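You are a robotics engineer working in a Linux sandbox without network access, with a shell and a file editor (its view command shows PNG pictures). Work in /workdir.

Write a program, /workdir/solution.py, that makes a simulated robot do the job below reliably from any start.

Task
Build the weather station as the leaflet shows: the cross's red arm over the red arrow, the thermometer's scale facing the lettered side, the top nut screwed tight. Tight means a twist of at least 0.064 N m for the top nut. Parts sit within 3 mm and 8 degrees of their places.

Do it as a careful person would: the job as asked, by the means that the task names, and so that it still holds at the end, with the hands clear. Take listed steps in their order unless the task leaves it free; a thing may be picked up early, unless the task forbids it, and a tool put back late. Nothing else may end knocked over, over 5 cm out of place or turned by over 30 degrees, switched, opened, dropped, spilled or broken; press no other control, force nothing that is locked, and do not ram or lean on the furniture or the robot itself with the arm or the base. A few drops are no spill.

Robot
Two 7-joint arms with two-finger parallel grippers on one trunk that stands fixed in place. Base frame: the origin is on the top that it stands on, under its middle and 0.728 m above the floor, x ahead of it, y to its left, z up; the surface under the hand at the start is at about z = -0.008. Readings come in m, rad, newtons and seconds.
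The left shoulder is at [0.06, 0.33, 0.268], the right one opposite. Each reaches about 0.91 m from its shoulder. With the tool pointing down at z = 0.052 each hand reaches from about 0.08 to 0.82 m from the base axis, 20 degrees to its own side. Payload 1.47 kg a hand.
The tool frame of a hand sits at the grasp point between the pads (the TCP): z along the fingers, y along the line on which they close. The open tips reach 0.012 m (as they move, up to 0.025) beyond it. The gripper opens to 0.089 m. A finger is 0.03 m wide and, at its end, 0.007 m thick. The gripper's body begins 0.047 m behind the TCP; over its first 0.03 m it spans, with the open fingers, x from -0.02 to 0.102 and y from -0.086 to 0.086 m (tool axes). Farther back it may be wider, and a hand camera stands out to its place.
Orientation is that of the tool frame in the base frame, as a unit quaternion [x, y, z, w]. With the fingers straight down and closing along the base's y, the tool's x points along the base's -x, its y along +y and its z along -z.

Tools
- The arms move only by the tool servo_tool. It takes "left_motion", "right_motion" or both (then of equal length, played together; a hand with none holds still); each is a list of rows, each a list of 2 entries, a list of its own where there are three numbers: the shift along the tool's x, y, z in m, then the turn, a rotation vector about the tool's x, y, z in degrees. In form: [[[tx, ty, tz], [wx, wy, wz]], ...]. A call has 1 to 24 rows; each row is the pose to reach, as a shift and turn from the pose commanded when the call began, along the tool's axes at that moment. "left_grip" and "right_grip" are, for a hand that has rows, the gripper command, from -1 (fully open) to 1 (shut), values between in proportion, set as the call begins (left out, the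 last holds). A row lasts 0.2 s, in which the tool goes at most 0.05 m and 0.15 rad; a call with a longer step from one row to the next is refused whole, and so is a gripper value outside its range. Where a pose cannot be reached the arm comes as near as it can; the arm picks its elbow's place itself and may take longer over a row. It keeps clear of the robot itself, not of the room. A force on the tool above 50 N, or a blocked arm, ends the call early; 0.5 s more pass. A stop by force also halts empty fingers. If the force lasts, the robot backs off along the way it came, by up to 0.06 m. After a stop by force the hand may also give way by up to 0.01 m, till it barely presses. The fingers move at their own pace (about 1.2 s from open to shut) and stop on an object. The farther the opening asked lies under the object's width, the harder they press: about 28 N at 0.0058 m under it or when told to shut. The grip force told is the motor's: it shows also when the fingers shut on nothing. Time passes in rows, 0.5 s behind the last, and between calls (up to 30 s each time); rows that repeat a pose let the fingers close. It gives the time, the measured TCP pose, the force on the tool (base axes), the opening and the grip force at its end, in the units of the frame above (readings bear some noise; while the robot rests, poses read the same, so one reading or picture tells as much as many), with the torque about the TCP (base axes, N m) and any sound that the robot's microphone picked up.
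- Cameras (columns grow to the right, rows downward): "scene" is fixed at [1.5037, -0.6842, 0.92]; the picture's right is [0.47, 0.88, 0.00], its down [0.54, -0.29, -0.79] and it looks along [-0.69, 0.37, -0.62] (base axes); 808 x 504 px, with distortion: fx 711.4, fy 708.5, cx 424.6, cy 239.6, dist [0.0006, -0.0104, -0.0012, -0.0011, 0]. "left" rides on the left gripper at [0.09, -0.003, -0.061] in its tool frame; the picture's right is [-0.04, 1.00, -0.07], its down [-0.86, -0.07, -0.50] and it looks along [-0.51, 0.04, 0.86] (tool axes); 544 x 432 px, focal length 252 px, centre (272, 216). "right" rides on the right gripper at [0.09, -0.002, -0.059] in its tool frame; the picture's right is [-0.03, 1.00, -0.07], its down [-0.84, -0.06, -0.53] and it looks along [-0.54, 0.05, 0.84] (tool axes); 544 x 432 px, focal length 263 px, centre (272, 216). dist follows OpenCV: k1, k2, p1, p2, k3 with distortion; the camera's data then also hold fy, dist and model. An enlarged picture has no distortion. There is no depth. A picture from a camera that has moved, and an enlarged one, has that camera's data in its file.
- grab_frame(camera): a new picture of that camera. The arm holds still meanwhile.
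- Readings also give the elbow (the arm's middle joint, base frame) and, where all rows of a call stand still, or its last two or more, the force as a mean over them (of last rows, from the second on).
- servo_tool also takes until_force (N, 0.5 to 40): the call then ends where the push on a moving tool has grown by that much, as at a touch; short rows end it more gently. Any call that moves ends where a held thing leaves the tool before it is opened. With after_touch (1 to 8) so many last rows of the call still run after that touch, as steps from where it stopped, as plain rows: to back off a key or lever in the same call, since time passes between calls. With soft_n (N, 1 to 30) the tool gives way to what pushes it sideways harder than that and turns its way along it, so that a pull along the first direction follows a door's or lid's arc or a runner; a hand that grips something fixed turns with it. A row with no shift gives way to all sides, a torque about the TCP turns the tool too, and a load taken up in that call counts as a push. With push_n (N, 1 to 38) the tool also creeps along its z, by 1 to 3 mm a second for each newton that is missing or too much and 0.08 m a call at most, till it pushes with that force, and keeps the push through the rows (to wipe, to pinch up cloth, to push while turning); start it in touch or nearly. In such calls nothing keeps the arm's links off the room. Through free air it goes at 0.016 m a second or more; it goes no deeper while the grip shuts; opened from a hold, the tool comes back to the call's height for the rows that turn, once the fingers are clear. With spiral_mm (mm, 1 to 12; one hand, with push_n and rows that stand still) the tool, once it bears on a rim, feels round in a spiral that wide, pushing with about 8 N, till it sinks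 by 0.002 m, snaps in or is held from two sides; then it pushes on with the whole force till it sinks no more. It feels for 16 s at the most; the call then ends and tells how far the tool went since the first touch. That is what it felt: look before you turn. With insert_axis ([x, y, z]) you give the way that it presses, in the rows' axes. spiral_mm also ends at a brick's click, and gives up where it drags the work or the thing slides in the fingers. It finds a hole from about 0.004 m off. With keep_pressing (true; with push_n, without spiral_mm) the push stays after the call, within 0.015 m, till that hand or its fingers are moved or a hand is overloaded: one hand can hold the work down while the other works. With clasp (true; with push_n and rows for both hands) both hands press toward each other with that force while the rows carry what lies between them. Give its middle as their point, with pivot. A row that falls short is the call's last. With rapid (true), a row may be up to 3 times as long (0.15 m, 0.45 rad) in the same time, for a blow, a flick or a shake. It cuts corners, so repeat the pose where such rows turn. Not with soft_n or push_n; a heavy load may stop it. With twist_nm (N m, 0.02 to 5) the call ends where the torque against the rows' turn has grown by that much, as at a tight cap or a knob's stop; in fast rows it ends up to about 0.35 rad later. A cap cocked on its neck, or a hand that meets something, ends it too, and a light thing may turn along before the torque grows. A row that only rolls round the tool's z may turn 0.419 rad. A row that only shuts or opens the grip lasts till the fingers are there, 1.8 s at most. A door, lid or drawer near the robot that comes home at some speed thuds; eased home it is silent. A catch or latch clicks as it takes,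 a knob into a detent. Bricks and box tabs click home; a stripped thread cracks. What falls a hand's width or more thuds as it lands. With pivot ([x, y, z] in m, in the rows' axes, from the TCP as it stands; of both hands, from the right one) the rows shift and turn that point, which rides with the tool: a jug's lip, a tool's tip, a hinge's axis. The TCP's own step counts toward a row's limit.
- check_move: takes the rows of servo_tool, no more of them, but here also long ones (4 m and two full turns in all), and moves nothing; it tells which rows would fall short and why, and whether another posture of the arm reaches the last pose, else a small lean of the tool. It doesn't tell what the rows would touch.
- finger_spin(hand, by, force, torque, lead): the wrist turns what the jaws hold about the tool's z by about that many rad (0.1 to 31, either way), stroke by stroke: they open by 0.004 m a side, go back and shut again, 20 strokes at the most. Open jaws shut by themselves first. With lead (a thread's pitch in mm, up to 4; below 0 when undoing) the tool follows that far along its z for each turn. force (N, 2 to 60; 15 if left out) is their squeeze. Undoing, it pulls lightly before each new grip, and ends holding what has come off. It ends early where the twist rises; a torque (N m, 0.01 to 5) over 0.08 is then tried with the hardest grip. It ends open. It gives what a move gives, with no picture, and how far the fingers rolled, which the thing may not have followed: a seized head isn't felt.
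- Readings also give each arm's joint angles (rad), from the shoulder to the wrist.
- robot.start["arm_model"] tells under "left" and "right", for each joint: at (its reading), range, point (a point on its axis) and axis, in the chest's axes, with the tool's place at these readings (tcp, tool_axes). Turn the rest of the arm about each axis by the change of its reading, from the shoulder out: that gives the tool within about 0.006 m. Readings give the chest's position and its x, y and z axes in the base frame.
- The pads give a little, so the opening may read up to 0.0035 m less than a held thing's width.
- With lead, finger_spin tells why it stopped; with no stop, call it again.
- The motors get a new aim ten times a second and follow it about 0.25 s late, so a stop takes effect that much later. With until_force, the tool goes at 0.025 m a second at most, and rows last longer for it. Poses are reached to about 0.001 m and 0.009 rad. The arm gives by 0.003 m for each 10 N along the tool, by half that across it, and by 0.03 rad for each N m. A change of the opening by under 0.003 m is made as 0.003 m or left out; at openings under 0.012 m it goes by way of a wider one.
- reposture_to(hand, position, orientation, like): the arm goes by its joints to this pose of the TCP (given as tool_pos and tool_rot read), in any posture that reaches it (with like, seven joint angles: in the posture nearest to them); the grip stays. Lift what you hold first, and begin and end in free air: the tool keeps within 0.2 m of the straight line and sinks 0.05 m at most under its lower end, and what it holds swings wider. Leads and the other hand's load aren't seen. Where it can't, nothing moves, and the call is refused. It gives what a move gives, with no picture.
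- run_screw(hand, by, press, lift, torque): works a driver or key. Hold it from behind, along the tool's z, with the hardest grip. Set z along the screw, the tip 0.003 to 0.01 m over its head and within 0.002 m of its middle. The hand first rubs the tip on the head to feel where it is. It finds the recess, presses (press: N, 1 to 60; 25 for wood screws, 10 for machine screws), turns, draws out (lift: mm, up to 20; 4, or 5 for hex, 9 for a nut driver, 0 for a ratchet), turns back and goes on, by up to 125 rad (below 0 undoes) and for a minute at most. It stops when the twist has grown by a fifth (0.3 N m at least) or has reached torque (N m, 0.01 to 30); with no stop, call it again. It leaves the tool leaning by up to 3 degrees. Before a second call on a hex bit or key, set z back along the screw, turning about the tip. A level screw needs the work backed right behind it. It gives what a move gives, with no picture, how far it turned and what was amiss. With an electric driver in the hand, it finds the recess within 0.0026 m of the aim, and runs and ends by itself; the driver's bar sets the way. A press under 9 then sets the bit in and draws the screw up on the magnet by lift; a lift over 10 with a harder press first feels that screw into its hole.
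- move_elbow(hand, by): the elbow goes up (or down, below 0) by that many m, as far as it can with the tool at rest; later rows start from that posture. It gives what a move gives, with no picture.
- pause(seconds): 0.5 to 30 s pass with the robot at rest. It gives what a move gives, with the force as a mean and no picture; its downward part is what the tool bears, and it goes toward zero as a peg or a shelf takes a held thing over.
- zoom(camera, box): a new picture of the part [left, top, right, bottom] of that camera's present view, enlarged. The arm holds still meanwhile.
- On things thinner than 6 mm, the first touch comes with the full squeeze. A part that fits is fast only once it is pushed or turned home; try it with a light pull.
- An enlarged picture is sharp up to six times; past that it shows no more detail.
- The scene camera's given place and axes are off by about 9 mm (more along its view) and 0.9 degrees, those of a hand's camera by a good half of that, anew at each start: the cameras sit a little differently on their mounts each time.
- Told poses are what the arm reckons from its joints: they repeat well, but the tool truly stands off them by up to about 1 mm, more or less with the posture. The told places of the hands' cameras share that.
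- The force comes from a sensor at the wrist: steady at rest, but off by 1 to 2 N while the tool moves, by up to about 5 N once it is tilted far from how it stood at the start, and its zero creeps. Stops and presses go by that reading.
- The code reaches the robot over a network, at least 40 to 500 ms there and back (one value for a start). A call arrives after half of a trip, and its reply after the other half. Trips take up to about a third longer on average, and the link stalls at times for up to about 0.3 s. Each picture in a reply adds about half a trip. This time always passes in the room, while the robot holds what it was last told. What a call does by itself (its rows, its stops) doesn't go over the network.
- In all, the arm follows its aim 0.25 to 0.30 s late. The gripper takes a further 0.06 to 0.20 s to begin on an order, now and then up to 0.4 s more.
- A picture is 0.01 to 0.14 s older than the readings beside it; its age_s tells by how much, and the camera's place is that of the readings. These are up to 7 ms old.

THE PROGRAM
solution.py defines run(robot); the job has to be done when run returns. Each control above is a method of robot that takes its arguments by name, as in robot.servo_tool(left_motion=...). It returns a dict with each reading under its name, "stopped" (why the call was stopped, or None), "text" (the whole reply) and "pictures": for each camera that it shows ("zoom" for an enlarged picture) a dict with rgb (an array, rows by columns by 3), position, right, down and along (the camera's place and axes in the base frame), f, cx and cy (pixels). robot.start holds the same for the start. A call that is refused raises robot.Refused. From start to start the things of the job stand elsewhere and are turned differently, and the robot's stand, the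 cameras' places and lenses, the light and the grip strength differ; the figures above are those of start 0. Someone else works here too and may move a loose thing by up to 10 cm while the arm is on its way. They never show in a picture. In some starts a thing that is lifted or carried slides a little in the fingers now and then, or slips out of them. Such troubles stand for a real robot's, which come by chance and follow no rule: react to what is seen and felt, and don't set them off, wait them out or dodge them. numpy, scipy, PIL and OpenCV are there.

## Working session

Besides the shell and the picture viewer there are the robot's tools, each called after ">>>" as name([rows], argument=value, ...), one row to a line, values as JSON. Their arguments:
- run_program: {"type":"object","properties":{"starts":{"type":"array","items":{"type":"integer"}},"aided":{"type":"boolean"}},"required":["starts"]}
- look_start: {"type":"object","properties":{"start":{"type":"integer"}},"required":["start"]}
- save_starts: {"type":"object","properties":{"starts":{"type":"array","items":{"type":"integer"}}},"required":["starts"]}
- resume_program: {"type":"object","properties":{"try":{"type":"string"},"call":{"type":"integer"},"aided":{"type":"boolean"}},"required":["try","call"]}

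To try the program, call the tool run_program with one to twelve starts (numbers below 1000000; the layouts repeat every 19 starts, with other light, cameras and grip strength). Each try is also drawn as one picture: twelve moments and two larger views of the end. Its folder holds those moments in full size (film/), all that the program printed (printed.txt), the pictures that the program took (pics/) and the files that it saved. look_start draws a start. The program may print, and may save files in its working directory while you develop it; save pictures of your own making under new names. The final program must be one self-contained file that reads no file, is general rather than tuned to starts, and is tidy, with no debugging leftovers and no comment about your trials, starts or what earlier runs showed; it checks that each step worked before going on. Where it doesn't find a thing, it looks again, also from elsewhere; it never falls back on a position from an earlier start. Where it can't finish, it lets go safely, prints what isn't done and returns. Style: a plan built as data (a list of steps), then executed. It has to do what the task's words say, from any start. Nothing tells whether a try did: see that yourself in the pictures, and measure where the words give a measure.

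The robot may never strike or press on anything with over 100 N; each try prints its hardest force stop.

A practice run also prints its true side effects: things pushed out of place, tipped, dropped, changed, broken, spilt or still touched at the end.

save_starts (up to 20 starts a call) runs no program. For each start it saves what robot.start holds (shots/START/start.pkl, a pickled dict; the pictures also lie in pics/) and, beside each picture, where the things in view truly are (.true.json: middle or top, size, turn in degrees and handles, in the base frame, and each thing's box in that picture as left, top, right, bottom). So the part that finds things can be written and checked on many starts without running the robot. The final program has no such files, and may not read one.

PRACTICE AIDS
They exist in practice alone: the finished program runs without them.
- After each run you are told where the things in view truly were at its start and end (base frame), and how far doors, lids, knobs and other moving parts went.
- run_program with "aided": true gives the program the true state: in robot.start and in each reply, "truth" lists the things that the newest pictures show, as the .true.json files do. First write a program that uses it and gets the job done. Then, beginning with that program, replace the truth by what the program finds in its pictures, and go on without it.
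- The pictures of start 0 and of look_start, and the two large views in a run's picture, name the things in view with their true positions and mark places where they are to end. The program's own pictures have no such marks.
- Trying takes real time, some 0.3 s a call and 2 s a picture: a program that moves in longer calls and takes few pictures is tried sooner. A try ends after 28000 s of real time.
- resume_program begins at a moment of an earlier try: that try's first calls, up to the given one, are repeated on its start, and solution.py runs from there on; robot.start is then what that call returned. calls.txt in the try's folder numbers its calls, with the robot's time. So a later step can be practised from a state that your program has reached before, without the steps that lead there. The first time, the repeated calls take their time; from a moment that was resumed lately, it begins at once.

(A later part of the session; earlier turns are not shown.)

```bash
cd /workdir && cat src/30_vision.py src/40_arm.py
```

```text
# ---------------------------------------------------------------------------
# Seeing: colours propose a place, a shape's outline locks on, its edges are fitted.
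# A "body" is a (shape, pose) pair.
# ---------------------------------------------------------------------------

# Hue range in degrees and least saturation, with the work board taken as neutral grey.
HUES = {"red": (-18, 20, 0.45), "orange": (3, 29, 0.55), "amber": (19, 43, 0.5), "yellow": (30, 60, 0.52),
        "green": (75, 160, 0.2), "blue": (195, 245, 0.3)}
MATT_SHARE = 0.6    # so much of a surface shows its colour at least; the rest may shine
DIRECTIONS = 8


def ramp(values, low, high):
    return np.clip((values - low) / (high - low), 0, 1)


def ranked(items):
    """The items by their first entry, a score; best first."""
    return sorted(items, key=lambda item: -item[0])


@dataclass
class Camera:
    name: str
    picture: dict
    correction: np.ndarray = field(default_factory=lambda: np.eye(4))
    grey: np.ndarray = None


@dataclass
class View:
    """A picture without distortion. `told` is the camera's pose as the robot gives it."""
    rgb: np.ndarray
    camera: Camera
    told: np.ndarray
    focal: np.ndarray
    centre: np.ndarray
    limbs: list = field(default_factory=list)

    @classmethod
    def of(cls, picture, camera, limbs=()):
        told = shift(picture["position"])
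        left, _, right = np.linalg.svd(np.column_stack([picture[axis] for axis in ("right", "down", "along")]))
        told[:3, :3] = left @ right
        return cls(picture["rgb"], camera, told, np.full(2, float(picture["f"])),
                   np.array([picture["cx"], picture["cy"]]) - 0.5, list(limbs))

    @property
    def eye(self):
        return self.told @ self.camera.correction

    @property
    def size(self):
        return np.array(self.rgb.shape[1::-1])

    def project(self, points):
        seen = (points - origin(self.eye)) @ self.eye[:3, :3]
        return self.centre + self.focal * seen[..., :2] / np.maximum(seen[..., 2:], 1e-3)

    def lands(self, pixel, height):
        """Where the ray through a pixel meets the level plane at this height."""
        ray = self.eye[:3, :3] @ np.append((pixel - self.centre) / self.focal, 1)
        return origin(self.eye) + ray * (height - origin(self.eye)[2]) / ray[2]

    def grain(self, point):
        """The metres that one pixel covers at a point."""
        return max((point - origin(self.eye)) @ self.eye[:3, 2], 0.02) / self.focal[0]

    def holds(self, pixels, border=1):
        return ((pixels >= border) & (pixels <= self.size - 1 - border)).all(-1)

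    def shows(self, points, bodies, border=1):
        seen = self.holds(self.project(points), border)
        for shape, pose in bodies:
            seen[seen] = ~shape.hides(pose, origin(self.eye), points[seen])
        for shape, pose in self.limbs:
            seen[seen] = ~shape.hides(pose, origin(self.eye), points[seen], 0.7 * MM)
        return seen

    def patch(self, points, border, grain):
        """The part round some points, no finer than the grain, with a border in metres."""
        pixels, own = self.project(points), self.grain(points.mean(0))
        low = np.clip(np.floor(pixels.min(0) - border / own), 0, self.size - 16).astype(int)
        high = np.clip(np.ceil(pixels.max(0) + border / own), low + 16, self.size).astype(int)
        size = np.maximum(np.round((high - low) * min(own / grain, 1)), 4).astype(int)
        rgb = cv2.resize(self.rgb[low[1]:high[1], low[0]:high[0]].astype(np.float32), tuple(size),
                         interpolation=cv2.INTER_AREA)
        scale = size / (high - low)
        return replace(self, rgb=rgb, focal=self.focal * scale, centre=(self.centre - low + 0.5) * scale - 0.5)

    @cached_property
    def tone(self):
        return np.log(self.rgb.astype(np.float32) + 25)

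    @cached_property
    def hsv(self):
        grey = self.camera.grey if self.camera.grey is not None else np.full(3, 100)
        return cv2.cvtColor((self.rgb / grey).astype(np.float32), cv2.COLOR_RGB2HSV)

    def likeness(self, colour):
        """For each pixel, from 0 to 1, how well it has the named colour."""
        if colour == "striped":
            tone = cv2.GaussianBlur(self.tone[..., 0], (0, 0), 0.7)
            return ramp(cv2.morphologyEx(tone, cv2.MORPH_BLACKHAT, np.ones((5, 5))), 0.04, 0.12)
        hue, saturation, value = np.moveaxis(self.hsv, -1, 0)
        if colour == "black":
            return ramp(value, 0.72, 0.5) * ramp(saturation * value, 0.25, 0.15)
        if colour == "white":
            return ramp(value, 0.8, 1.2) * ramp(saturation, 0.35, 0.2)
        low, high, vivid = HUES[colour]
        off = abs(wrap(hue - (low + high) / 2)) - (high - low) / 2
        return ramp(off, 4, -3) * ramp(saturation, vivid - 0.1, vivid + 0.08) * ramp(value, 0.15, 0.3)

    @cached_property
    def contours(self):
        """For each direction a map of the edges across it, then for each a map of the dark lines."""
        tone = cv2.GaussianBlur(self.tone, (0, 0), 0.6)
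        du, dv = (cv2.Sobel(tone, -1, i, 1 - i, scale=1 / 8) for i in (1, 0))
        duu, duv, dvv = (cv2.Sobel(tone[..., 0], -1, i, 2 - i, scale=1 / 4) for i in (2, 1, 0))
        angles = np.arange(DIRECTIONS) * np.pi / DIRECTIONS
        turns = np.column_stack([np.cos(angles), np.sin(angles)]).astype(np.float32)
        edges = np.array([norm(c * du + s * dv, axis=-1) for c, s in turns])
        lines = np.array([c * c * duu + 2 * c * s * duv + s * s * dvv for c, s in turns])
        maps = [ramp(layers - 1.5 * abs(np.roll(layers, DIRECTIONS // 2, 0)), 0.005, full)
                for layers, full in ((edges, 0.06), (lines, 0.04))]
        return np.array([cv2.GaussianBlur(0.7 * cv2.dilate(layer, np.ones((3, 3))) + 0.3 * layer, (0, 0), 0.6)
                         for layer in np.concatenate(maps)])


def outline(shape, pose, view, bodies):
    """The shape's visible edge points: their indices, their pixels and the edges' normals there."""
    sight = unit(apply_one(inv(pose), origin(view.eye)) - shape.edge)
    left, right = (shape.left * sight).sum(1), (shape.right * sight).sum(1)
    facing = np.where(shape.kind == CURVE, left * right < 0, np.maximum(left, right) > 0.1)
    index = np.flatnonzero(facing & (abs((shape.along * sight).sum(1)) < 0.96))
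    index = index[view.shows(apply(pose, shape.edge[index]), bodies if shape.clear else [(shape, pose), *bodies])]
    pixels = view.project(apply(pose, shape.edge[index]))
    along = unit(view.project(apply(pose, shape.edge[index] + shape.along[index] * 1e-4)) - pixels)
    return index, pixels, along[:, ::-1] * (1, -1)


def visible_skin(shape, pose, view, bodies):
    """The indices of the shape's visible surface points, and how squarely each is seen."""
    facing = (shape.normal * unit(apply_one(inv(pose), origin(view.eye)) - shape.skin)).sum(1)
    index = np.flatnonzero(facing > 0.15)
    index = index[view.shows(apply(pose, shape.skin[index]), [(shape, pose), *bodies])]
    return index, facing[index]


def slide(shape, guesses, view, bodies, span, grain):
    """Slides each guessed pose over the picture by up to the span. Gives its best (score, pose)."""
    patch = view.patch(apply(np.array(guesses), shape.corners).reshape(-1, 3), span + 6 * grain, grain)
    steps = round(span / patch.grain(apply_one(guesses[0], shape.middle)))
    colours = sorted(set(shape.colour) - {""})
    layers = np.concatenate([patch.contours] + [patch.likeness(colour)[None] for colour in colours])
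    windows = np.lib.stride_tricks.sliding_window_view(
        np.pad(layers, ((0, 0), (steps, steps), (steps, steps))), (2 * steps + 1,) * 2, (1, 2))

    def mean(layer, pixels, weights):
        u, v = np.round(pixels).astype(int).T
        return np.tensordot(weights / (weights.sum() + 3), windows[layer, v, u], 1)

    found = []
    for pose in guesses:
        index, pixels, normals = outline(shape, pose, patch, bodies)
        direction = np.round(heading(normals) * DIRECTIONS / 180).astype(int) % DIRECTIONS
        rarity = np.sqrt(len(index) / DIRECTIONS / np.bincount(direction)[direction])
        score = mean(direction + DIRECTIONS * (shape.kind[index] == LINE), pixels, rarity)
        if colours:
            index, facing = visible_skin(shape, pose, patch, bodies)
            pixels = patch.project(apply(pose, shape.skin[index]))
            shares = [np.minimum(mean(2 * DIRECTIONS + i, pixels[own], facing[own]) / MATT_SHARE, 1)
                      for i, colour in enumerate(colours) if facing[own := shape.colour[index] == colour].sum() > 3]
            score = np.sqrt(score * np.mean(shares or [0], axis=0))
        v, u = np.unravel_index(score.argmax(), score.shape)
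        middle = apply_one(pose, shape.middle)
        moved = patch.lands(patch.project(middle) + (u - steps, v - steps), middle[2])
        found.append((float(score.max()), shift(moved - middle) @ pose))
    return found


def lock_on(shape, guesses, view, bodies, span, grain):
    return ranked(slide(shape, guesses, view, bodies, span, grain))[0]


def agreement(shape, pose, view, bodies):
    """From 0 to 1, how well the picture shows the shape at just this pose."""
    return lock_on(shape, [pose], view, bodies, 0, max(0.4 * MM, shape.radius / 150))[0]


def match_edges(shape, pose, view, bodies, reach):
    """Looks across each visible edge, up to the reach, for its counterpart in the picture."""
    patch = view.patch(apply(pose, shape.corners), 3 * reach, reach / 5)
    grain = patch.grain(apply_one(pose, shape.middle))
    index, pixels, normals = outline(shape, pose, patch, bodies)
    if len(index) < 6:
        return None
    steps = max(round(2 * reach / grain), 3)
    offsets = np.arange(-steps - 5, steps + 6) / 2
    across = pixels[:, None] + normals[:, None] * offsets[:, None]
    profile = 0
    for side in (-1, 0, 1):
        spots = (across + side * normals[:, None, ::-1] * (1, -1)).astype(np.float32)
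        profile = profile + cv2.remap(patch.tone, spots, None, cv2.INTER_LINEAR, borderMode=cv2.BORDER_REPLICATE) / 3
    edge = norm(gaussian_filter1d(profile, 1.6, axis=1, order=1), axis=2)
    line = 2 * gaussian_filter1d(profile[..., 0], 2.2, axis=1, order=2)
    response = np.where((shape.kind[index] == LINE)[:, None], line, edge)
    before, here, after = response[:, 4:-6], response[:, 5:-5], response[:, 6:-4]
    peaks = np.where((here > before) & (here >= after) & (here > 0), here, 0)
    best = (np.sqrt(peaks) * np.exp(-0.8 * (offsets[5:-5] / offsets[-6]) ** 2)).argmax(1)
    before, here, after, peak = (a[np.arange(len(index)), best] for a in (before, here, after, peaks))
    offset = offsets[5 + best] + np.clip(0.25 * (before - after) / np.minimum(before - 2 * here + after, -1e-9), -1, 1)
    weight = ramp(peak, 0.003, 0.02) * patch.holds(pixels, steps / 2 + 2)
    return patch, shape.edge[index], pixels + normals * offset[:, None], normals * grain, weight


def fit(shape, views, place, count, bodies, reaches, trust=15, poses=None):
    """Finds the numbers x, each of unit spread, for which place(x, view) lays the shape on its edges.
    A view weighs as much as `trust` edge points. The poses tell where each view shows the shape."""
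    x = np.zeros(count)
    poses = poses or [place(x, view) for view in views]
    for reach in reaches:
        matches = [(view, match) for view, pose in zip(views, poses)
                   if (match := match_edges(shape, pose, view, bodies, reach))]
        if not matches:
            break

        def misses(trial):
            return np.concatenate([((patch.project(apply(place(trial, view), points)) - pixels) * normals).sum(1)
                                   for view, (patch, points, pixels, normals, _) in matches])

        noise = np.concatenate([np.maximum(0.12 * MM, 0.5 * norm(match[3], axis=1)) for _, match in matches])
        weights = np.concatenate([match[4] * min(1, trust / len(match[4])) for _, match in matches]) / noise ** 2
        miss = misses(x)
        slopes = np.column_stack([(misses(x + 1e-3 * step) - miss) / 1e-3 for step in np.eye(count)])
        step = np.zeros(count)
        for scale in (3, 0.6, 0.4, 0.25, 0.15, 0.15):
            robust = weights / (1 + ((miss + slopes @ step) / np.maximum(scale * reach, noise)) ** 2)
            step = -np.linalg.solve(slopes.T * robust @ slopes + np.eye(count), slopes.T * robust @ miss + x)
        x = x + step
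        poses = [place(x, view) for view in views]
    return x


def refine(shape, guess, views, bodies, spread, reaches, axes=None, seen_at=None):
    """Fits a pose near the guess. The spread allows three shifts (m) and three turns (degrees)
    along and about the given axes, else those of the base frame through the shape's middle."""
    axes = shift(apply_one(guess, shape.middle)) if axes is None else axes
    spread = np.append(spread[:3], np.radians(spread[3:]))
    within = inv(axes) @ guess

    def place(x, _=None):
        return axes @ nudge(x * spread) @ within

    return place(fit(shape, views, place, 6, bodies, reaches, poses=seen_at))


def blobs(view, colour, radius, height, centre, extent):
    """Points at this height, within the extent of the centre, that show a spot of the colour; best first."""
    pitch = max(2 * MM, radius / 6)
    line = np.arange(-extent, extent, pitch)
    grid = np.dstack([*np.meshgrid(line + centre[0], line + centre[1]), np.full((len(line),) * 2, height)])
    grain = view.grain(np.append(centre[:2], height))
    patch = view.patch(grid[::4, ::4].reshape(-1, 3), 0.02, 0.6 * MM if colour == "striped" else max(grain, MM))
    likeness = cv2.blur(patch.likeness(colour), (3, 3))
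    plan = cv2.remap(likeness, patch.project(grid).astype(np.float32), None, cv2.INTER_LINEAR)
    spots = cv2.GaussianBlur(plan, (0, 0), 0.6 * radius / pitch) - 0.6 * cv2.GaussianBlur(plan, (0, 0), 2 * radius / pitch)
    peaks = (spots == maximum_filter(spots, round(2 * radius / pitch))) & (spots > 0.03)
    return grid[peaks][np.argsort(-spots[peaks])]


# ---------------------------------------------------------------------------
# The arms: gripper geometry, kinematics and moves.
# ---------------------------------------------------------------------------

FULL_OPENING = 0.0888
AMPLE = 0.04
DOWNWARD = turn(X, 180)
WORK_SWIVEL, REST_SWIVEL = -0.25, -0.55


class Trouble(Exception):
    """Something did not work out; the step can be tried again."""


def tip_reach(opening):
    """How far the finger tips stand beyond the TCP."""
    return np.sqrt(0.055 ** 2 - (opening / 2 - 0.009) ** 2) - 0.030


def gripper_boxes(opening):
    """The gripper's half with y >= 0, as boxes of (x, y, z) ranges in the tool frame."""
    half, tip = opening / 2 / MM, tip_reach(opening) / MM
    return MM * np.array([
        [(-16, 16), (half, half + 7), (tip - 42, tip)],
        [(-8, 8), (half + 7, half + 12), (tip - 42, tip - 8)],
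        [(-15, 15), (half, half + 20), (tip - 55, tip - 42)],
        [(-15, 15), (min(half, 20), min(half + 48, 86)), (-80, tip - 55)],
        [(-20, 28), (0, 50), (-80, -47)],
        [(-37, 37), (0, 50), (-160, -80)],
        [(-56, -30), (0, 16), (-120, -80)],
        [(28, 110), (0, 14), (-100, -63)]])


@lru_cache(maxsize=None)
def gripper_shape(opening):
    """The gripper as far as it can stand in a camera's way."""
    return Shape([("", block(*box / MM) * (1, side, 1)) for box in gripper_boxes(opening)[:6] for side in (-1, 1)])


@dataclass
class Balls:
    """The links of an arm as far as they stand in a camera's way."""
    balls: np.ndarray

    def hides(self, pose, eye, points, swell):
        rays, centres = points - eye, apply(pose, self.balls[:, :3]) - eye
        share = np.clip(rays @ centres.T / (rays ** 2).sum(1, keepdims=True), 0, 1)
        return (norm(share[..., None] * rays[:, None] - centres, axis=2) < self.balls[:, 3] + swell).any(1)


def box_gaps(tools, boxes, balls):
    """For each tool pose, the least distance from its boxes, mirrored in y, to the balls (x, y, z, radius)."""
    low, high = boxes[..., 0].min(0) - AMPLE, boxes[..., 1].max(0) + AMPLE
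    middles, halves = boxes.mean(2), np.ptp(boxes, axis=2) / 2
    bounds = apply(tools, block((low[0], high[0]), (-high[1], high[1]), (low[2], high[2]))).reshape(-1, 3)
    balls = balls[((balls[:, :3] + balls[:, 3:] > bounds.min(0)) & (balls[:, :3] - balls[:, 3:] < bounds.max(0))).all(1)]
    centres, radii = balls[:, :3].T.copy(), balls[:, 3]
    gaps = np.full(len(tools), AMPLE)
    for i, tool in enumerate(tools):
        points = tool[:3, :3].T @ (centres - origin(tool)[:, None])
        points[1] = abs(points[1])
        near = ((points + radii > low[:, None]) & (points - radii < high[:, None])).all(0)
        if near.any():
            outside = abs(points[:, None, near] - middles.T[..., None]) - halves.T[..., None]
            distance = np.sqrt((np.maximum(outside, 0) ** 2).sum(0)) + np.minimum(outside.max(0), 0)
            gaps[i] = min(AMPLE, (distance.min(0) - radii[near]).min())
    return gaps


def ball_gaps(links, balls):
    """For each set of link balls, the least distance to the other balls."""
    tall = balls[balls[:, 2] + balls[:, 3] > links[..., 2].min() - 0.11]
    tall = tall[np.unique(np.round(tall / 0.015), axis=0, return_index=True)[1]]
    gaps = cdist(links.reshape(-1, 4)[:, :3], tall[:, :3]) - tall[:, 3]
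    return (gaps.min(1).reshape(links.shape[:-1]) - links[..., 3]).min(-1)


def as_balls(points, radius=0.0):
    return np.column_stack([points, np.full(len(points), radius)])


class Link:
    """The robot's controls, with its newest readings."""

    def __init__(self, robot):
        self.robot, self.readings = robot, dict(robot.start)

    def call(self, control, **arguments):
        try:
            reply = getattr(self.robot, control)(**arguments)
        except self.robot.Refused as refusal:
            raise Trouble(f"{control} was refused: {refusal}") from refusal
        self.readings.update(reply)
        return reply


class Arm:
    def __init__(self, link, side):
        self.link, self.side = link, side
        start = link.readings
        model, chest = start["arm_model"][side], shift(start["chest position"])
        chest[:3, :3] = np.transpose(start["chest axes"])
        self.at, self.limits = np.array(model["at"]), np.array(model["range"])
        self.pivots, self.axes = apply(chest, model["point"]), unit(np.array(model["axis"]) @ chest[:3, :3].T)
        self.model_tool = chest @ shift(model["tcp"])
        self.model_tool[:3, :3] = chest[:3, :3] @ np.transpose(model["tool_axes"])
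        self.shoulder = self.pivots[0]
        self.roll_sense = -np.sign(self.axes[6] @ self.model_tool[:3, 2])
        self.rest = self.from_polar((28 * np.sign(self.shoulder[1]), 0.29, 0.42, 0, 0, 0))
        self.column = np.array([(*self.shoulder[:2], z, radius) for z, radius in (
            (0, 0.068), (0.05, 0.052), (0.09, 0.052), (0.13, 0.052), (0.17, 0.056), (0.22, 0.07), (0.268, 0.085))])
        self.at_rest = np.vstack([self.column + (0, 0, 0, 0.03), self.link_balls(self.postures(self.rest[None], REST_SWIVEL)[0])[0],
                                  as_balls(apply(self.rest, [(0.02, 0, -0.07)]), 0.115)])
        self.camera = Camera(side, start["pictures"][side])
        self.mount = inv(self.tool) @ View.of(self.camera.picture, self.camera).told
        self.board = None
        self.lag = np.eye(4)
        self.load, self.grip, self.held = None, None, None

    @property
    def tool(self):
        pose = shift(self.link.readings[f"{self.side}_tool_pos"])
        pose[:3, :3] = Rotation.from_quat(self.link.readings[f"{self.side}_tool_rot"]).as_matrix()
        return pose

    @property
    def opening(self):
        return self.link.readings[f"{self.side}_grip_width"]

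    @property
    def joints(self):
        return np.array(self.link.readings[f"{self.side}_joint angles"])

    def reluctance(self, point):
        """A cost for working at a point with this arm rather than with the other."""
        return 8 * ((point - self.shoulder)[:2] ** 2).sum() + 0.5 * (self.board is None)

    def chain(self, joints):
        """For a stack of joint angles: the tool poses, and each joint's pivot and axis."""
        pose = np.eye(4)
        pivots, axes = [], []
        for pivot, axis, angle in zip(self.pivots, self.axes, (joints - self.at).T):
            pose = pose @ shift(pivot) @ twist(np.multiply.outer(angle, axis)) @ shift(-pivot)
            pivots.append(apply_one(pose, pivot))
            axes.append(pose[:, :3, :3] @ axis)
        return pose @ self.model_tool, np.stack(pivots, 1), np.stack(axes, 1)

    def nearer(self, joints, tools, free):
        """The joint angles after the least change of the free ones toward the tool poses, and the miss before it."""
        reached, pivots, axes = self.chain(joints)
        error = np.hstack([origin(tools) - origin(reached), 0.3 * rotvec_of(tools @ inv(reached))])
        slopes = np.concatenate([np.cross(axes, origin(reached)[:, None] - pivots), 0.3 * axes], 2) * free[:, None]
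        step = np.linalg.solve(slopes @ slopes.swapaxes(1, 2) + 1e-4 * np.eye(7), slopes @ error[..., None])[..., 0]
        return joints + step / np.maximum(1, abs(step).max(1, keepdims=True) / 0.5), norm(error, axis=1)

    def postures(self, tools, swivel=WORK_SWIVEL):
        """Elbow-up joint angles for a stack of tool poses, with the third joint at the swivel, and their ease:
        how far they are from stretch and joint limits, where 0 is at a limit and 1 is fit for work."""
        polar = self.to_polar(tools)
        joints = np.tile([0, 0.2, 0, 1.6, 0, 1.2, 0], (len(tools), 1))
        joints[:, 0] = np.radians(polar[:, 0]) * np.sign(self.axes[0, 2]) - swivel
        joints[:, 2] = swivel
        joints[:, 6] = np.radians(polar[:, 3]) * self.roll_sense
        for _ in range(12):
            joints, miss = self.nearer(joints, tools, np.arange(7) != 2)
        ease = np.min([(0.645 - norm(self.chain(joints)[1][:, 5] - self.shoulder, axis=1)) / 0.012,
                       self.leeway(joints) / 0.25,
                       (1.6 - abs(joints[:, 4])) / 0.3,
                       (joints[:, 5] + 0.25) / 0.25], axis=0)
        return joints, np.where(miss < 0.002, ease, -1)

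    def leeway(self, joints):
        return np.minimum(joints - self.limits[:, 0], self.limits[:, 1] - joints).min(-1)

    def drift(self, joints, tools):
        """The joint angles that the arm picks by itself through the tool poses, from each of a stack of postures."""
        track = []
        for tool in tools:
            for _ in range(2):
                joints = self.nearer(joints, tool, np.ones(7))[0]
            track.append(joints)
        return np.stack(track, 1)

    def housing(self, joints):
        """The ball round the housing that stands out sideways from the shoulder."""
        outward = self.chain(joints)[2][:, 1] * np.sign(self.axes[0, 2])
        return as_balls(self.shoulder + 0.075 * outward, 0.058)[:, None]

    def link_balls(self, joints):
        """Balls (x, y, z, radius) that fill the cranked upper arm, the forearm and the wrist."""
        tools, pivots, _ = self.chain(joints)
        crank = self.housing(joints)[:, 0, :3] - self.shoulder
        upper_arm, forearm = unit(pivots[:, 2] - self.shoulder), unit(pivots[:, 5] - pivots[:, 3])
        knots = [self.shoulder + 1.2 * crank + 0.03 * upper_arm, self.shoulder + crank + 0.1 * upper_arm,
                 self.shoulder + 0.2 * upper_arm, pivots[:, 2], pivots[:, 3], pivots[:, 3] + 0.14 * forearm,
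                 pivots[:, 5], apply_one(tools, (0, 0, -0.247)), apply_one(tools, (0, 0, -0.16))]
        counts, radii = (2, 3, 2, 1, 3, 4, 2, 3), (0.058, 0.058, 0.055, 0.06, 0.06, 0.05, 0.05, 0.042)
        return np.stack([as_balls(a + share * (b - a), radius)
                         for a, b, count, radius in zip(knots, knots[1:], counts, radii)
                         for share in np.arange(1, count + 1) / count], 1)

    def to_polar(self, tools):
        """Tool poses as bearing and distance from the shoulder, height, roll and two leans (degrees, m)."""
        offset = origin(tools) - self.shoulder
        bearing = heading(offset)
        local = turn(Z, -bearing) @ tools
        axis = np.cross(-Z, local[..., :3, 2])
        tilt = unit(axis) * np.arccos(np.clip(-local[..., 2:3, 2], -1, 1))
        roll = heading((twist(-tilt) @ local)[..., :3, 0])
        return np.stack([bearing, norm(offset[..., :2], axis=-1), origin(tools)[..., 2], roll,
                         *np.moveaxis(np.degrees(tilt[..., :2]), -1, 0)], -1)

    def from_polar(self, polar):
        bearing, distance, height, roll, *tilt = np.moveaxis(np.asarray(polar, float), -1, 0)
        level = 0 * height
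        return (shift(self.shoulder * (1, 1, 0)) @ turn(Z, bearing) @ shift(np.stack([distance, level, height], -1))
                @ twist(np.radians(np.stack([*tilt, level], -1))) @ turn(Z, roll) @ DOWNWARD)

    def swing(self, goal, height, distance):
        """Poses round the shoulder from the tool's own to the goal, crossing at this height and distance."""
        start, end = self.to_polar(self.tool), self.to_polar(goal)
        start[3] += 360 * np.round((np.degrees(self.joints[6]) * self.roll_sense - start[3]) / 360)
        corners = np.array([start, start, end, end])
        corners[1:3, 1] = np.clip(corners[1:3, 1], 0.22, distance)
        corners[1:3, 2] = np.maximum(corners[1:3, 2], height)
        dense = self.from_polar(np.concatenate([np.linspace(a, b, 200) for a, b in zip(corners, corners[1:])]))
        steps = inv(dense[:-1]) @ dense[1:]
        rows = np.cumsum(np.maximum(norm(origin(steps), axis=1) / 0.03, norm(rotvec_of(steps), axis=1) / 0.11))
        return dense[1 + np.searchsorted(rows, np.linspace(0, rows[-1], int(rows[-1]) + 2)[1:] - 1e-9)]

    def servo(self, poses, opening=None, **options):
        """Takes the tool through the poses, one for each row. Gives the reason for a stop, or None.
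        Rows count from the pose last commanded, which the tool misses by a small lag."""
        steps = inv(self.tool @ self.lag) @ np.asarray(poses)
        rows = [[origin(step).tolist(), np.degrees(rotvec_of(step)).tolist()] for step in steps]
        options[f"{self.side}_motion"] = rows
        if opening is not None:
            options[f"{self.side}_grip"] = float(np.clip(1 - 2 * opening / FULL_OPENING, -1, 1))
        stopped = self.link.call("servo_tool", **options)["stopped"]
        trust = 0 if stopped else 0.8 * ramp(norm(origin(steps[-1])), 0.1, 0)
        self.lag = blend(np.eye(4), inv(self.tool) @ poses[-1], trust)
        return stopped

    def reposture(self, tool, swivel):
        self.link.call("reposture_to", hand=self.side, position=origin(tool).tolist(),
                       orientation=Rotation.from_matrix(tool[:3, :3]).as_quat().tolist(),
                       like=self.postures(tool[None], swivel)[0][0].tolist())

    def swivel_to(self, swivel):
        """Swings the elbow round, in steps so small that the tool stays where it is."""
        tool, now = self.tool, self.joints[2]
        for angle in np.linspace(now, swivel, 1 + int(np.ceil(abs(swivel - now) / 0.35)))[1:]:
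            self.reposture(tool, angle)

    def follow(self, poses):
        """Moves through free air, and comes to rest at the last pose."""
        for part in np.array_split(poses, -(-len(poses) // 20)):
            stopped = self.servo([*part, part[-1], part[-1]])
            if stopped or norm(origin(self.tool) - origin(part[-1])) > 8 * MM:
                raise Trouble(f"the {self.side} arm did not get through: {stopped}")

    def line(self, goal, stride):
        """Poses from the one last commanded straight to the goal, a stride apart at most."""
        start = self.tool @ self.lag
        between = inv(start) @ goal
        count = int(max(norm(origin(between)) / stride, norm(rotvec_of(between)) / 0.1)) + 1
        return blend(start, goal, np.arange(1, count + 1) / count)

    def glide(self, goal, stride=0.02):
        self.follow(self.line(goal, stride))

    def feel(self, goal, force, stride=1.5 * MM):
        """Goes straight for the goal until something pushes back. Tells whether it was stopped."""
        poses = self.line(goal, stride)
        return any(self.servo(part, until_force=force) for part in np.array_split(poses, -(-len(poses) // 24)))

    def approach(self, goal):
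        """Goes gently to a goal among things, where nothing should be in the way."""
        if self.feel(goal, 5, 4 * MM) or norm(origin(self.tool) - origin(goal)) > 4 * MM:
            raise Trouble(f"the {self.side} hand was held up")

    def set_opening(self, opening):
        self.servo([self.tool @ self.lag], opening)

    def holds(self, grip):
        return abs(self.opening - grip.opening(-1)) < 3 * MM and self.link.readings[f"{self.side}_gripper_force"] > 4
```

```bash
cd /workdir && cat src/50_plan.py src/60_site.py
```

```text
# ---------------------------------------------------------------------------
# The kit and the plan. Lengths are in millimetres and angles in degrees here.
# ---------------------------------------------------------------------------

ANY_WAY = tuple(range(0, 360, 15))
SQUARE = (0, 90, 180, 270)


@dataclass(frozen=True)
class Grip:
    point: tuple                    # the point of the thing that lies between the pads
    width: float
    depth: float                    # how far the finger tips reach past that point
    headings: tuple = ANY_WAY       # the directions that the tool's x may have on the thing
    offsets: tuple = (0, -8, 8)     # where the point may lie along the pads
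    squeeze: float = 8              # how far under the width the jaws are told to go
    rolls: bool = False             # the thing can turn about its axis as the pads close
    banks: tuple = (0,)             # how the pads may stand aslant to its faces

    def opening(self, spare):
        return (self.width + spare) * MM

    @lru_cache(maxsize=None)
    def grasps(self, shape):
        """Tool poses in the shape's frame, and what each costs for being leant or off centre; cheapest first."""
        direction, tilt, bank, offset = block(self.headings, range(-60, 61, 10), self.banks, self.offsets).T
        back = self.depth * MM - tip_reach(self.opening(0))
        tools = (shift(np.multiply(self.point, MM)) @ turn(Z, direction) @ turn(Y, tilt) @ turn(X, bank) @ DOWNWARD
                 @ shift(np.outer(offset * MM, X) + back * Z))
        costs = 0.15 * (abs(tilt) + abs(bank)) + 0.2 * abs(offset)
        boxes = gripper_boxes(self.opening(4 + max(self.banks) / 2))
        fits = box_gaps(tools, boxes, as_balls(shape.cloud)) > MM
        order = np.argsort(costs[fits], kind="stable")
        return tools[fits][order], costs[fits][order]


@dataclass(frozen=True, eq=False)
class Kind:
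    shape: Shape
    spot: tuple = None              # colour, point and radius of the patch that gives it away in a picture
    grips: list = ()                # the first is the one to fit it with; the others only bring it within reach
    period: int = 360               # the turn after which it looks the same; 0 if it is round
    rests: tuple = (0,)             # the turns about its x in which it can lie
    play: float = 0.3               # how far it may lean where it stands
    holder: Shape = None            # the block that it comes in
    off_board: tuple = (-200, 80)   # how far outside the work board it is likely to be, at the least and the most

    @cached_property
    def packed(self):
        return self.shape + self.holder if self.holder else self.shape

    def attitudes(self, rest, step):
        """All the ways to be turned in one of its rests, so many degrees apart."""
        return turn(Z, np.arange(0, (self.period or 1) if rest % 180 == 0 else 360, step)) @ turn(X, rest)


@dataclass(frozen=True)
class Step:
    part: str
    onto: str                       # the thing that takes the part; the figures are in its frame
    seat: tuple                     # where the part's foot ends
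    ledges: dict                    # the heights at which its foot may catch on the way in, and its play there
    turns: tuple = ANY_WAY          # how the part may be turned against the base
    slides: bool = False            # it may be let go short of its seat, and slides home
    screwed: bool = False

    @property
    def way(self):
        """The metres from the first ledge to the seat."""
        return (max(self.ledges) - self.seat[2]) * MM

    @property
    def free_way(self):
        """The metres above the seat from which nothing can hold the part up."""
        return (min(self.ledges) - self.seat[2] - 4.5) * MM

    def play(self, height):
        """The metres of play at the ledge that lies nearest to so many metres above the seat."""
        return self.ledges[min(self.ledges, key=lambda ledge: abs(ledge - self.seat[2] - height / MM))] * MM


FIXTURES = {
    "base": Kind(BASE, ("green", (0, 0, 0), 50)),
    "board": Kind(BOARD),
    "leaflet": Kind(LEAFLET, ("green", (120, -72, 44), 35), off_board=(0, 220)),
}

SPACERS = Kind(SPACER, ("black", (0, 0, 8), 9), [Grip((0, 0, 12), 18, 5)], period=0, rests=(0, 90))
CUPS = [Grip(tuple(apply_one(turn(Z, angle), (53, -5, 14))), 14, 6, (angle, angle + 180)) for angle in (0, 120, 240)]
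FINS = [Grip((x, 0, z), 5, 4, (0, 180), (0,), banks=(-20, 0, 20)) for x, z in ((48, 11), (-56, 15))]

# Large things come first, so that they are known when small ones of their colour are sought.
PARTS = {
    "thermometer": Kind(THERMOMETER, ("amber", (0, 0, 10), 22), [Grip((0, 0, 79), 8, 11, (0, 180))],
                        rests=(0, 90, -90), play=1.5, holder=THERMOMETER_HOLDER),
    "mast": Kind(MAST, ("amber", (0, 0, 10), 25), [Grip((0, 0, 130), 8, 25, rolls=True)],
                 period=90, rests=(0, 84), play=1.5, holder=MAST_HOLDER),
    "funnel": Kind(FUNNEL, ("blue", (0, 0, 22), 25), [Grip((0, 0, 26), 54.8, 7, squeeze=6)],
                   period=0, rests=(0, 60, 180)),
    "rotor": Kind(ROTOR, ("yellow", (0, 0, 12), 12),
                  [Grip((0, 0, 12), 24, 6, tuple(range(0, 360, 60)), (-12, -9, -6, 6, 9, 12), rolls=True), *CUPS],
                  period=120, rests=(0, 180)),
    "vane": Kind(VANE, ("red", (0, 0, 10), 12),
                 [Grip((0, 0, 11), 24, 5, (-15, 0, 15, 165, 180, 195), rolls=True), *FINS], rests=(0, 90, -90, 180)),
    "cross": Kind(CROSS, ("red", (0, 48, 4), 9), [Grip((0, 0, 13), 26, 4, SQUARE, (0, -6, 6))], rests=(0, 180)),
    "tube": Kind(TUBE, ("striped", (0, 0, 42), 20), [Grip((0, 0, 63), 40, 13, squeeze=6)], period=0, rests=(0, 90, 180)),
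    "nut": Kind(NUT, ("blue", (0, 0, 10), 13), [Grip((0, 0, 10), 25.5, 5)], period=30, rests=(0, 90, 180)),
    "lower spacer": SPACERS,
    "upper spacer": SPACERS,
}

ROD = {150: 1.2, 142.5: 0.5}

# The base's y points along the red arrow. So does the cross's red arm, and the thermometer's scale is on its -y.
PLAN = [
    Step("mast", "base", (0, 0, -18), {0: 0.7}, SQUARE),
    Step("cross", "mast", (0, 0, 60), {150: 2.5, 76: 0.7}, (0,), slides=True),
    Step("lower spacer", "mast", (0, 0, 76), ROD, slides=True),
    Step("vane", "mast", (0, 0, 92), ROD, slides=True),
    Step("upper spacer", "mast", (0, 0, 108), ROD, slides=True),
    Step("rotor", "mast", (0, 0, 124), ROD, slides=True),
    Step("nut", "mast", (0, 0, 142), {150: 1}, screwed=True),
    Step("tube", "base", (-105, 0, -18), {0: 0.6}),
    Step("funnel", "tube", (0, 0, 65), {75: 0.6}),
    Step("thermometer", "base", (105, 0, -18), {0: 0.55}, (0,)),
]

NUT_TORQUE = 0.1    # N m
THREAD_PITCH = 1.25


# ---------------------------------------------------------------------------
# The site: where things are believed to be, and where an arm has room among them.
# ---------------------------------------------------------------------------

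BASE_HEIGHT, BOARD_HEIGHT = 28 * MM, 9 * MM
TRUNK = np.array([(0, 0, 0.02, 0.065), (-0.02, 0, 0.09, 0.07)] + [(-0.01, 0, z, 0.04) for z in np.arange(0.15, 0.9, 0.04)])
STANDOFF, HOVER = 0.08, 0.03
LET_GO = 12     # the millimetres by which the jaws open to let go
GLIMPSED, SEEN, SURE = 0.4, 0.62, 0.8


@dataclass(eq=False)
class Thing:
    name: str
    kind: Kind
    pose: np.ndarray = None
    fitted: bool = False
    poor_grasps: list = field(default_factory=list)

    @property
    def shape(self):
        return self.kind.shape

    @property
    def middle(self):
        return apply_one(self.pose, self.shape.middle)

    @property
    def corners(self):
        return apply(self.pose, self.shape.corners)


class Site:
    def __init__(self, arms):
        self.arms = arms
        self.things = {name: Thing(name, kind) for name, kind in {**FIXTURES, **PARTS}.items()}
        self.daring = 0     # from 0 to 1: how much of their safety margins the arms give up

    @property
    def base(self):
        return self.things["base"].pose

    def known(self, *but):
        return [thing for thing in self.things.values() if thing.pose is not None and thing not in but]

    def bodies(self, *but):
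        return [(thing.shape, thing.pose) for thing in self.known(self.things["board"], *but)]

    def outside(self, name, points):
        """How far points lie outside the footprint of the base or the board; below 0 inside."""
        shape, pose = self.things[name].shape, self.things[name].pose
        local = apply(inv(pose), np.reshape(points, (-1, 3))) - shape.middle
        return (abs(local) - np.ptp(shape.corners, axis=0) / 2)[:, :2].max(1).reshape(np.shape(points)[:-1])

    def ground(self, points, margin=0.0):
        """The height of the base, the board or the table under each point."""
        return (origin(self.base)[2] - BASE_HEIGHT * (self.outside("base", points) > margin)
                - BOARD_HEIGHT * (self.outside("board", points) > margin))

    def floor(self, points):
        """The height that a hand keeps above: that of the ground, plus the tallest thing not yet found."""
        missing = [np.ptp(thing.shape.corners[:, 2]) for thing in self.things.values() if thing.pose is None]
        return self.ground(points, 2 * MM) + max(missing, default=0)

    def rebase(self, board):
        """Moves all beliefs along with the board to its better known pose. Gives that move."""
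        move = board @ inv(self.things["board"].pose)
        for thing in self.known():
            thing.pose = move @ thing.pose
        return move

    def obstacles(self, arm, *but):
        clouds = [as_balls(apply(thing.pose, thing.shape.cloud), 7 * MM * (thing.name == "leaflet"))
                  for thing in self.known(self.things["board"], *but)]
        return np.vstack([TRUNK, *clouds] + [other.at_rest for other in self.arms if other is not arm])

    def gap(self, arm, poses, boxes, balls):
        """For each pose of some boxes that an arm carries, their distance to the balls, its column and the floor."""
        corners = apply(poses, np.vstack([block(*box) * (1, side, 1) for box in boxes for side in (-1, 1)]))
        return np.minimum(box_gaps(poses, boxes, np.vstack([balls, arm.column])),
                          (corners[..., 2] - self.floor(corners)).min(1))

    def room(self, arm, tools, opening, balls, least_ease=-1):
        """For each tool pose: the arm's ease, the gap round the gripper and the gap round the links."""
        joints, ease = arm.postures(tools)
        hand_gap, link_gap = np.zeros((2, len(tools)))
        live = ease >= least_ease
        if live.any():
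            hand_gap[live] = self.gap(arm, tools[live], gripper_boxes(opening), balls)
            link_gap[live] = ball_gaps(arm.link_balls(joints[live]), balls)
        return ease, hand_gap, link_gap

    def effort(self, arm, stations, opening, balls):
        """What it costs to pass through the stations (stacks of tool poses); infinite where it is not safe."""
        cost = np.zeros(len(stations[0]))
        for tools in stations:
            live = np.isfinite(cost)
            if live.any():
                ease, hand_gap, link_gap = self.room(arm, tools[live], opening, balls, 1 - self.daring / 2)
                strain = 2 * ramp(ease, 4, 1) ** 2 + 4 * ramp(hand_gap, 5 * MM, MM) + 4 * ramp(link_gap, 0.04, 0)
                safe = (hand_gap > (1.5 - 1.4 * self.daring) * MM) & (link_gap > -8 * MM * self.daring)
                cost[live] = np.where(safe, np.maximum(cost[live], strain), np.inf)
        return cost

    def pick_effort(self, arm, thing, grasps, opening):
        tools = thing.pose @ grasps
        stations = [tools, tools @ shift(-STANDOFF * Z), tools @ shift(-0.025 * Z), shift(0.05 * Z) @ tools]
        cost = self.effort(arm, stations, opening, self.obstacles(arm))
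        for poor in thing.poor_grasps:
            cost += 3 * (abs(tools[:, :3, 1] @ poor[:3, 1]) > 0.9)
        for i in np.flatnonzero(np.isfinite(cost)):
            cost[i] += 4 * self.hidden_share(thing, stations[1][i] @ arm.mount)
        return cost

    def put_effort(self, arm, thing, grip, grasp, goals, rise):
        tools = goals @ grasp
        stations = [tools, shift(rise * Z) @ tools, shift(0.025 * Z) @ tools]
        return self.effort(arm, stations, grip.opening(LET_GO), self.obstacles(arm, thing))

    def hidden_share(self, thing, eye):
        points = apply(thing.pose, thing.shape.skin[::50])
        near = [other for other in self.known(thing, self.things["board"])
                if norm(other.middle - thing.middle) < other.shape.radius + 0.12]
        return np.mean(np.any([other.shape.hides(other.pose, origin(eye), points) for other in near], axis=0))

    def plan_transfer(self, thing, grip, goals, goal_costs, rise, dearest):
        """The cheapest (arm, grasp, opening) that takes the thing to one of the goals, or None."""
        grasps, grasp_costs = grip.grasps(thing.shape)
        best, least = None, np.inf
        arms = sorted(self.arms, key=lambda arm: arm.reluctance(thing.middle))
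        for level in np.unique(grasp_costs[grasp_costs <= dearest]):
            group = grasps[grasp_costs == level]
            for arm, (spare, narrow) in itertools.product(arms, ((18, 0), (10, 1))):
                fixed = level + narrow + arm.reluctance(thing.middle)
                if fixed >= least:
                    continue
                opening = grip.opening(spare)
                costs = fixed + self.pick_effort(arm, thing, group, opening)
                for i in np.argsort(costs)[:2 if len(goals) > 20 else 8]:
                    if costs[i] < least:
                        total = costs[i] + (goal_costs + self.put_effort(arm, thing, grip, group[i], goals, rise)).min()
                        if total < least:
                            best, least = (arm, group[i], opening), total - 0.3
        return best

    def ways_in(self, step):
        """The poses in which the step's part may end, the heights above them to let go at, and the costs."""
        socket = self.things[step.onto].pose
        turns, lifts = block(step.turns, (0, 4, 8, 11) if step.slides else (0,)).T
        seats = socket @ shift(np.multiply(step.seat, MM)) @ turn(Z, turns + heading(self.base[:3, 0]) - heading(socket[:3, 0]))
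        return seats, lifts * MM, 0.1 * lifts

    def move_base(self, pose):
        """Moves the beliefs about the base and all that is built on it."""
        move = pose @ inv(self.base)
        for thing in self.known():
            if thing.fitted or thing.name == "base":
                thing.pose = move @ thing.pose

    def neighbours(self, thing):
        """The loose things and holders that stand within a finger's reach of this one."""
        return [other for other in self.known(thing) if other.name not in FIXTURES and not other.fitted
                and norm((apply(other.pose, other.shape.cloud) - thing.middle)[:, :2], axis=1).min() < 0.06]

    def way_out(self, thing):
        """How far a thing has to go straight up to be free of what it stands in or on."""
        tops = [other.corners[:, 2].max() for other in self.known(thing)
                if norm((origin(other.pose) - origin(thing.pose))[:2]) < 0.02]
        return max([0.04] + [top - thing.corners[:, 2].min() + 0.02 for top in tops])

    def free_places(self, thing, near):
        """Upright poses on bare board from which an arm can go on to the base, and their costs."""
        grid = apply(self.base, block(np.arange(-0.36, 0.37, 0.02), np.arange(-0.15, 0.12, 0.02), [-BASE_HEIGHT]))
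        radius = norm(thing.shape.corners[:, :2], axis=1).max()
        taken = np.vstack([apply(other.pose, other.shape.cloud) for other in self.known(thing, self.things["board"])])
        space = np.minimum(cdist(grid[:, :2], taken[:, :2]).min(1) - radius, 0.02 - self.outside("board", grid))
        reach = np.min([np.maximum(abs(norm((grid - arm.shoulder)[:, :2], axis=1) - 0.48),
                                   norm((origin(self.base) - arm.shoulder)[:2]) - 0.52) for arm in self.arms], axis=0)
        costs = 3 * ramp(space, 0.07, 0.02) + 3 * norm(grid - near, axis=1) + 100 * ((space < 0.02) | (reach > 0.17))
        chosen = []
        for i in np.argsort(costs):
            if costs[i] < 100 and len(chosen) < 5 and all(norm(grid[i] - grid[j]) > 0.08 for j in chosen):
                chosen.append(i)
        turns = turn(Z, np.arange(0, 360, 30))
        return (shift(grid[chosen])[:, None] @ turns).reshape(-1, 4, 4), np.repeat(costs[chosen], len(turns))

    def lookouts(self, arm, point, distance):
        """Tool poses in free air from which the arm's camera looks at the point, from this far or farther."""
        direction, pitch, bank = block(range(0, 360, 30), (0, -20, 20), (0, -15, 15)).T
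        for farther in (0, 0.06, 0.12, 0.2, 0.3):
            slant = 1 + 4 * farther
            tools = (shift(point) @ turn(Z, direction) @ DOWNWARD @ turn(Y, slant * pitch) @ turn(X, slant * bank)
                     @ shift(-apply_one(arm.mount, (distance + farther) * unit(np.array([0, -0.15, 1])))))
            ease, hand_gap, link_gap = self.room(arm, tools, FULL_OPENING, self.obstacles(arm), 2)
            tools = tools[(ease >= 2) & (np.minimum(hand_gap, link_gap) >= 0.035)]
            if len(tools) >= 8:
                return tools
        raise Trouble(f"the {arm.side} arm has no place to look from")

    def varied_lookouts(self, arm, point, count):
        """Some lookouts that differ as much as they can, in the order of the wrist's roll."""
        tools = self.lookouts(arm, point, 0.28)
        apart = cdist(*[tools[:, :3, :3].reshape(-1, 9)] * 2)
        chosen = [apart.sum(1).argmin()]
        while len(chosen) < count:
            chosen.append(apart[chosen].min(0).argmax())
        return sorted(tools[chosen], key=lambda tool: arm.to_polar(tool)[3])

    def best_lookout(self, arm, thing):
        tools = self.lookouts(arm, thing.middle, 0.2 + thing.shape.radius)
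        polar = arm.to_polar(tools)
        costs = 0.01 * norm(polar[:, 4:], axis=1) + 0.002 * abs(polar[:, 3] - arm.to_polar(arm.tool)[3])
        return tools[np.argmin(costs + [4 * self.hidden_share(thing, tool @ arm.mount) for tool in tools])]

    def route(self, arm, goal):
        """The lowest way for the tool to the goal that keeps well clear of everything."""
        balls = self.obstacles(arm, arm.load)

        def gaps(tools):
            _, hand, links = self.room(arm, tools, arm.opening, balls)
            if arm.load:
                x, y, z = arm.load.shape.corners.T
                box = np.array([[(x.min(), x.max()), (0, abs(y).max()), (z.min(), z.max())]])
                hand = np.minimum(hand, self.gap(arm, tools @ arm.held, box, balls))
            return hand, links

        ends = np.array([arm.tool, goal])
        hand_ends, link_ends = gaps(ends)
        farthest = arm.to_polar(ends)[:, 1].max()
        best, least = None, 0.012 + 0.02 * self.daring
        for height in np.arange(origin(ends)[:, 2].min(), 0.52, 0.035):
            for distance in [1] + [d for d in (0.58, 0.45) if d < farthest]:
                path = arm.swing(goal, height, distance)
                if arm.postures(path)[1][len(path) // 8:].min() <= 0:
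                    continue
                hand_gap, link_gap = gaps(path)
                away = 0.15 * cdist(origin(path), origin(ends))
                lack = max((np.minimum((hand_ends + away).min(1) - 3 * MM, 0.025) - hand_gap).max(),
                           (np.minimum((link_ends + away).min(1) - 3 * MM, 0.03) - link_gap).max())
                if lack <= 0:
                    return path
                if lack < least and min(3 * hand_gap.min(), link_gap.min()) > -8 * MM * self.daring:
                    best, least = path, lack
        if best is None:
            raise Trouble(f"there is no clear way for the {arm.side} arm")
        return best

    def swivel_for(self, arm, path):
        """The swivel of the elbow to set out with, so that the shoulder and the links stay clear along a path."""
        swivels = np.array([arm.joints[2], 0.3, 0, -0.3, -0.6, -0.9, -1.2])
        starts, ease = arm.postures(np.tile(arm.tool, (len(swivels), 1, 1)), swivels)
        starts[0], ease[0] = arm.joints, 1
        tracks = arm.drift(starts, path)
        joints = tracks.reshape(-1, 7)
        gaps = ball_gaps(np.hstack([arm.link_balls(joints), arm.housing(joints)]), self.obstacles(arm, arm.load))
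        strain = 400 * np.maximum(0.008 - gaps, 0) + 4 * ramp(arm.leeway(joints), 0.15, -0.1)
        costs = strain.reshape(tracks.shape[:2]).max(1) + (tracks[:, -1, 2] - WORK_SWIVEL) ** 2 + 0.7 * (swivels != swivels[0])
        return swivels[np.where(ease > 0, costs, np.inf).argmin()]

    def laid(self, shape, pose, point, view):
        """The pose moved along the sight of one of the shape's points until it stands on the ground."""
        pixel, attitude = view.project(apply_one(pose, point)), shift(-origin(pose)) @ pose
        above = apply_one(attitude, point)[2] - apply(attitude, shape.corners)[:, 2].min()
        for _ in range(2):
            level = 0 if self.base is None else self.ground(apply_one(pose, shape.middle * Z))
            if shape is BASE and self.base is not None:
                level = origin(self.base)[2] - BASE_HEIGHT
            pose = shift(view.lands(pixel, level + above) - apply_one(attitude, point)) @ attitude
        return pose

    def search(self, thing, view, centre, extent):
        """Looks through a view for the thing, within the extent of the centre.
        Gives (agreement, pose) for each likely place, best first."""
        kind = thing.kind
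        shape = kind.shape if f"{thing.name} holder" in self.things else kind.packed
        colour, anchor, radius = kind.spot[0], np.array(kind.spot[1]) * MM, kind.spot[2] * MM
        bodies = self.bodies(thing)

        def astray(points):
            outside = 0 * points[..., 0] if self.base is None else self.outside("board", points)
            return abs(outside - np.clip(outside, *np.multiply(kind.off_board, MM)))

        def examine(spot, rest):
            period = kind.period if rest % 180 == 0 else 360
            grain = max(shape.radius / 32 * (period > 0), 0.7 * MM)
            guesses = shift(spot) @ turn(Z, np.arange(0, period or 1, 4)) @ turn(X, rest) @ shift(-anchor)
            score, pose = lock_on(shape, [self.laid(shape, guess, anchor, view) for guess in guesses],
                                  view, bodies, 1.6 * radius, grain)
            if score < GLIMPSED:
                return 0, pose
            pose = refine(shape, self.laid(shape, pose, shape.middle, view), [view], bodies,
                          (0.01, 0.01, 0.0005, 0.3, 0.3, 5 * (period > 0)), (3 * grain, 1.5 * grain, max(grain / 2, MM)))
            middle = apply_one(pose, shape.middle)
            if not view.shows(middle[None], bodies)[0] or view.shows(apply(pose, shape.skin), bodies).mean() < 0.5:
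                return 0, pose
            return agreement(shape, pose, view, bodies) - 0.03 * (rest != 0) - 0.5 * astray(middle), pose

        spots = blobs(view, colour, radius, centre[2] + anchor[2] - shape.corners[:, 2].min(), centre, extent)
        spots = spots[view.shows(spots, bodies) & (astray(spots) < 0.17)]
        found = []
        for spot in spots[np.argsort(astray(spots) > 0, kind="stable")][:8 if self.base is not None else 30]:
            found.append(ranked(examine(spot, rest) for rest in kind.rests)[0])
            if found[-1][0] > SURE and not shape.clear:
                break
        return ranked(item for item in found if item[0] > GLIMPSED)
```

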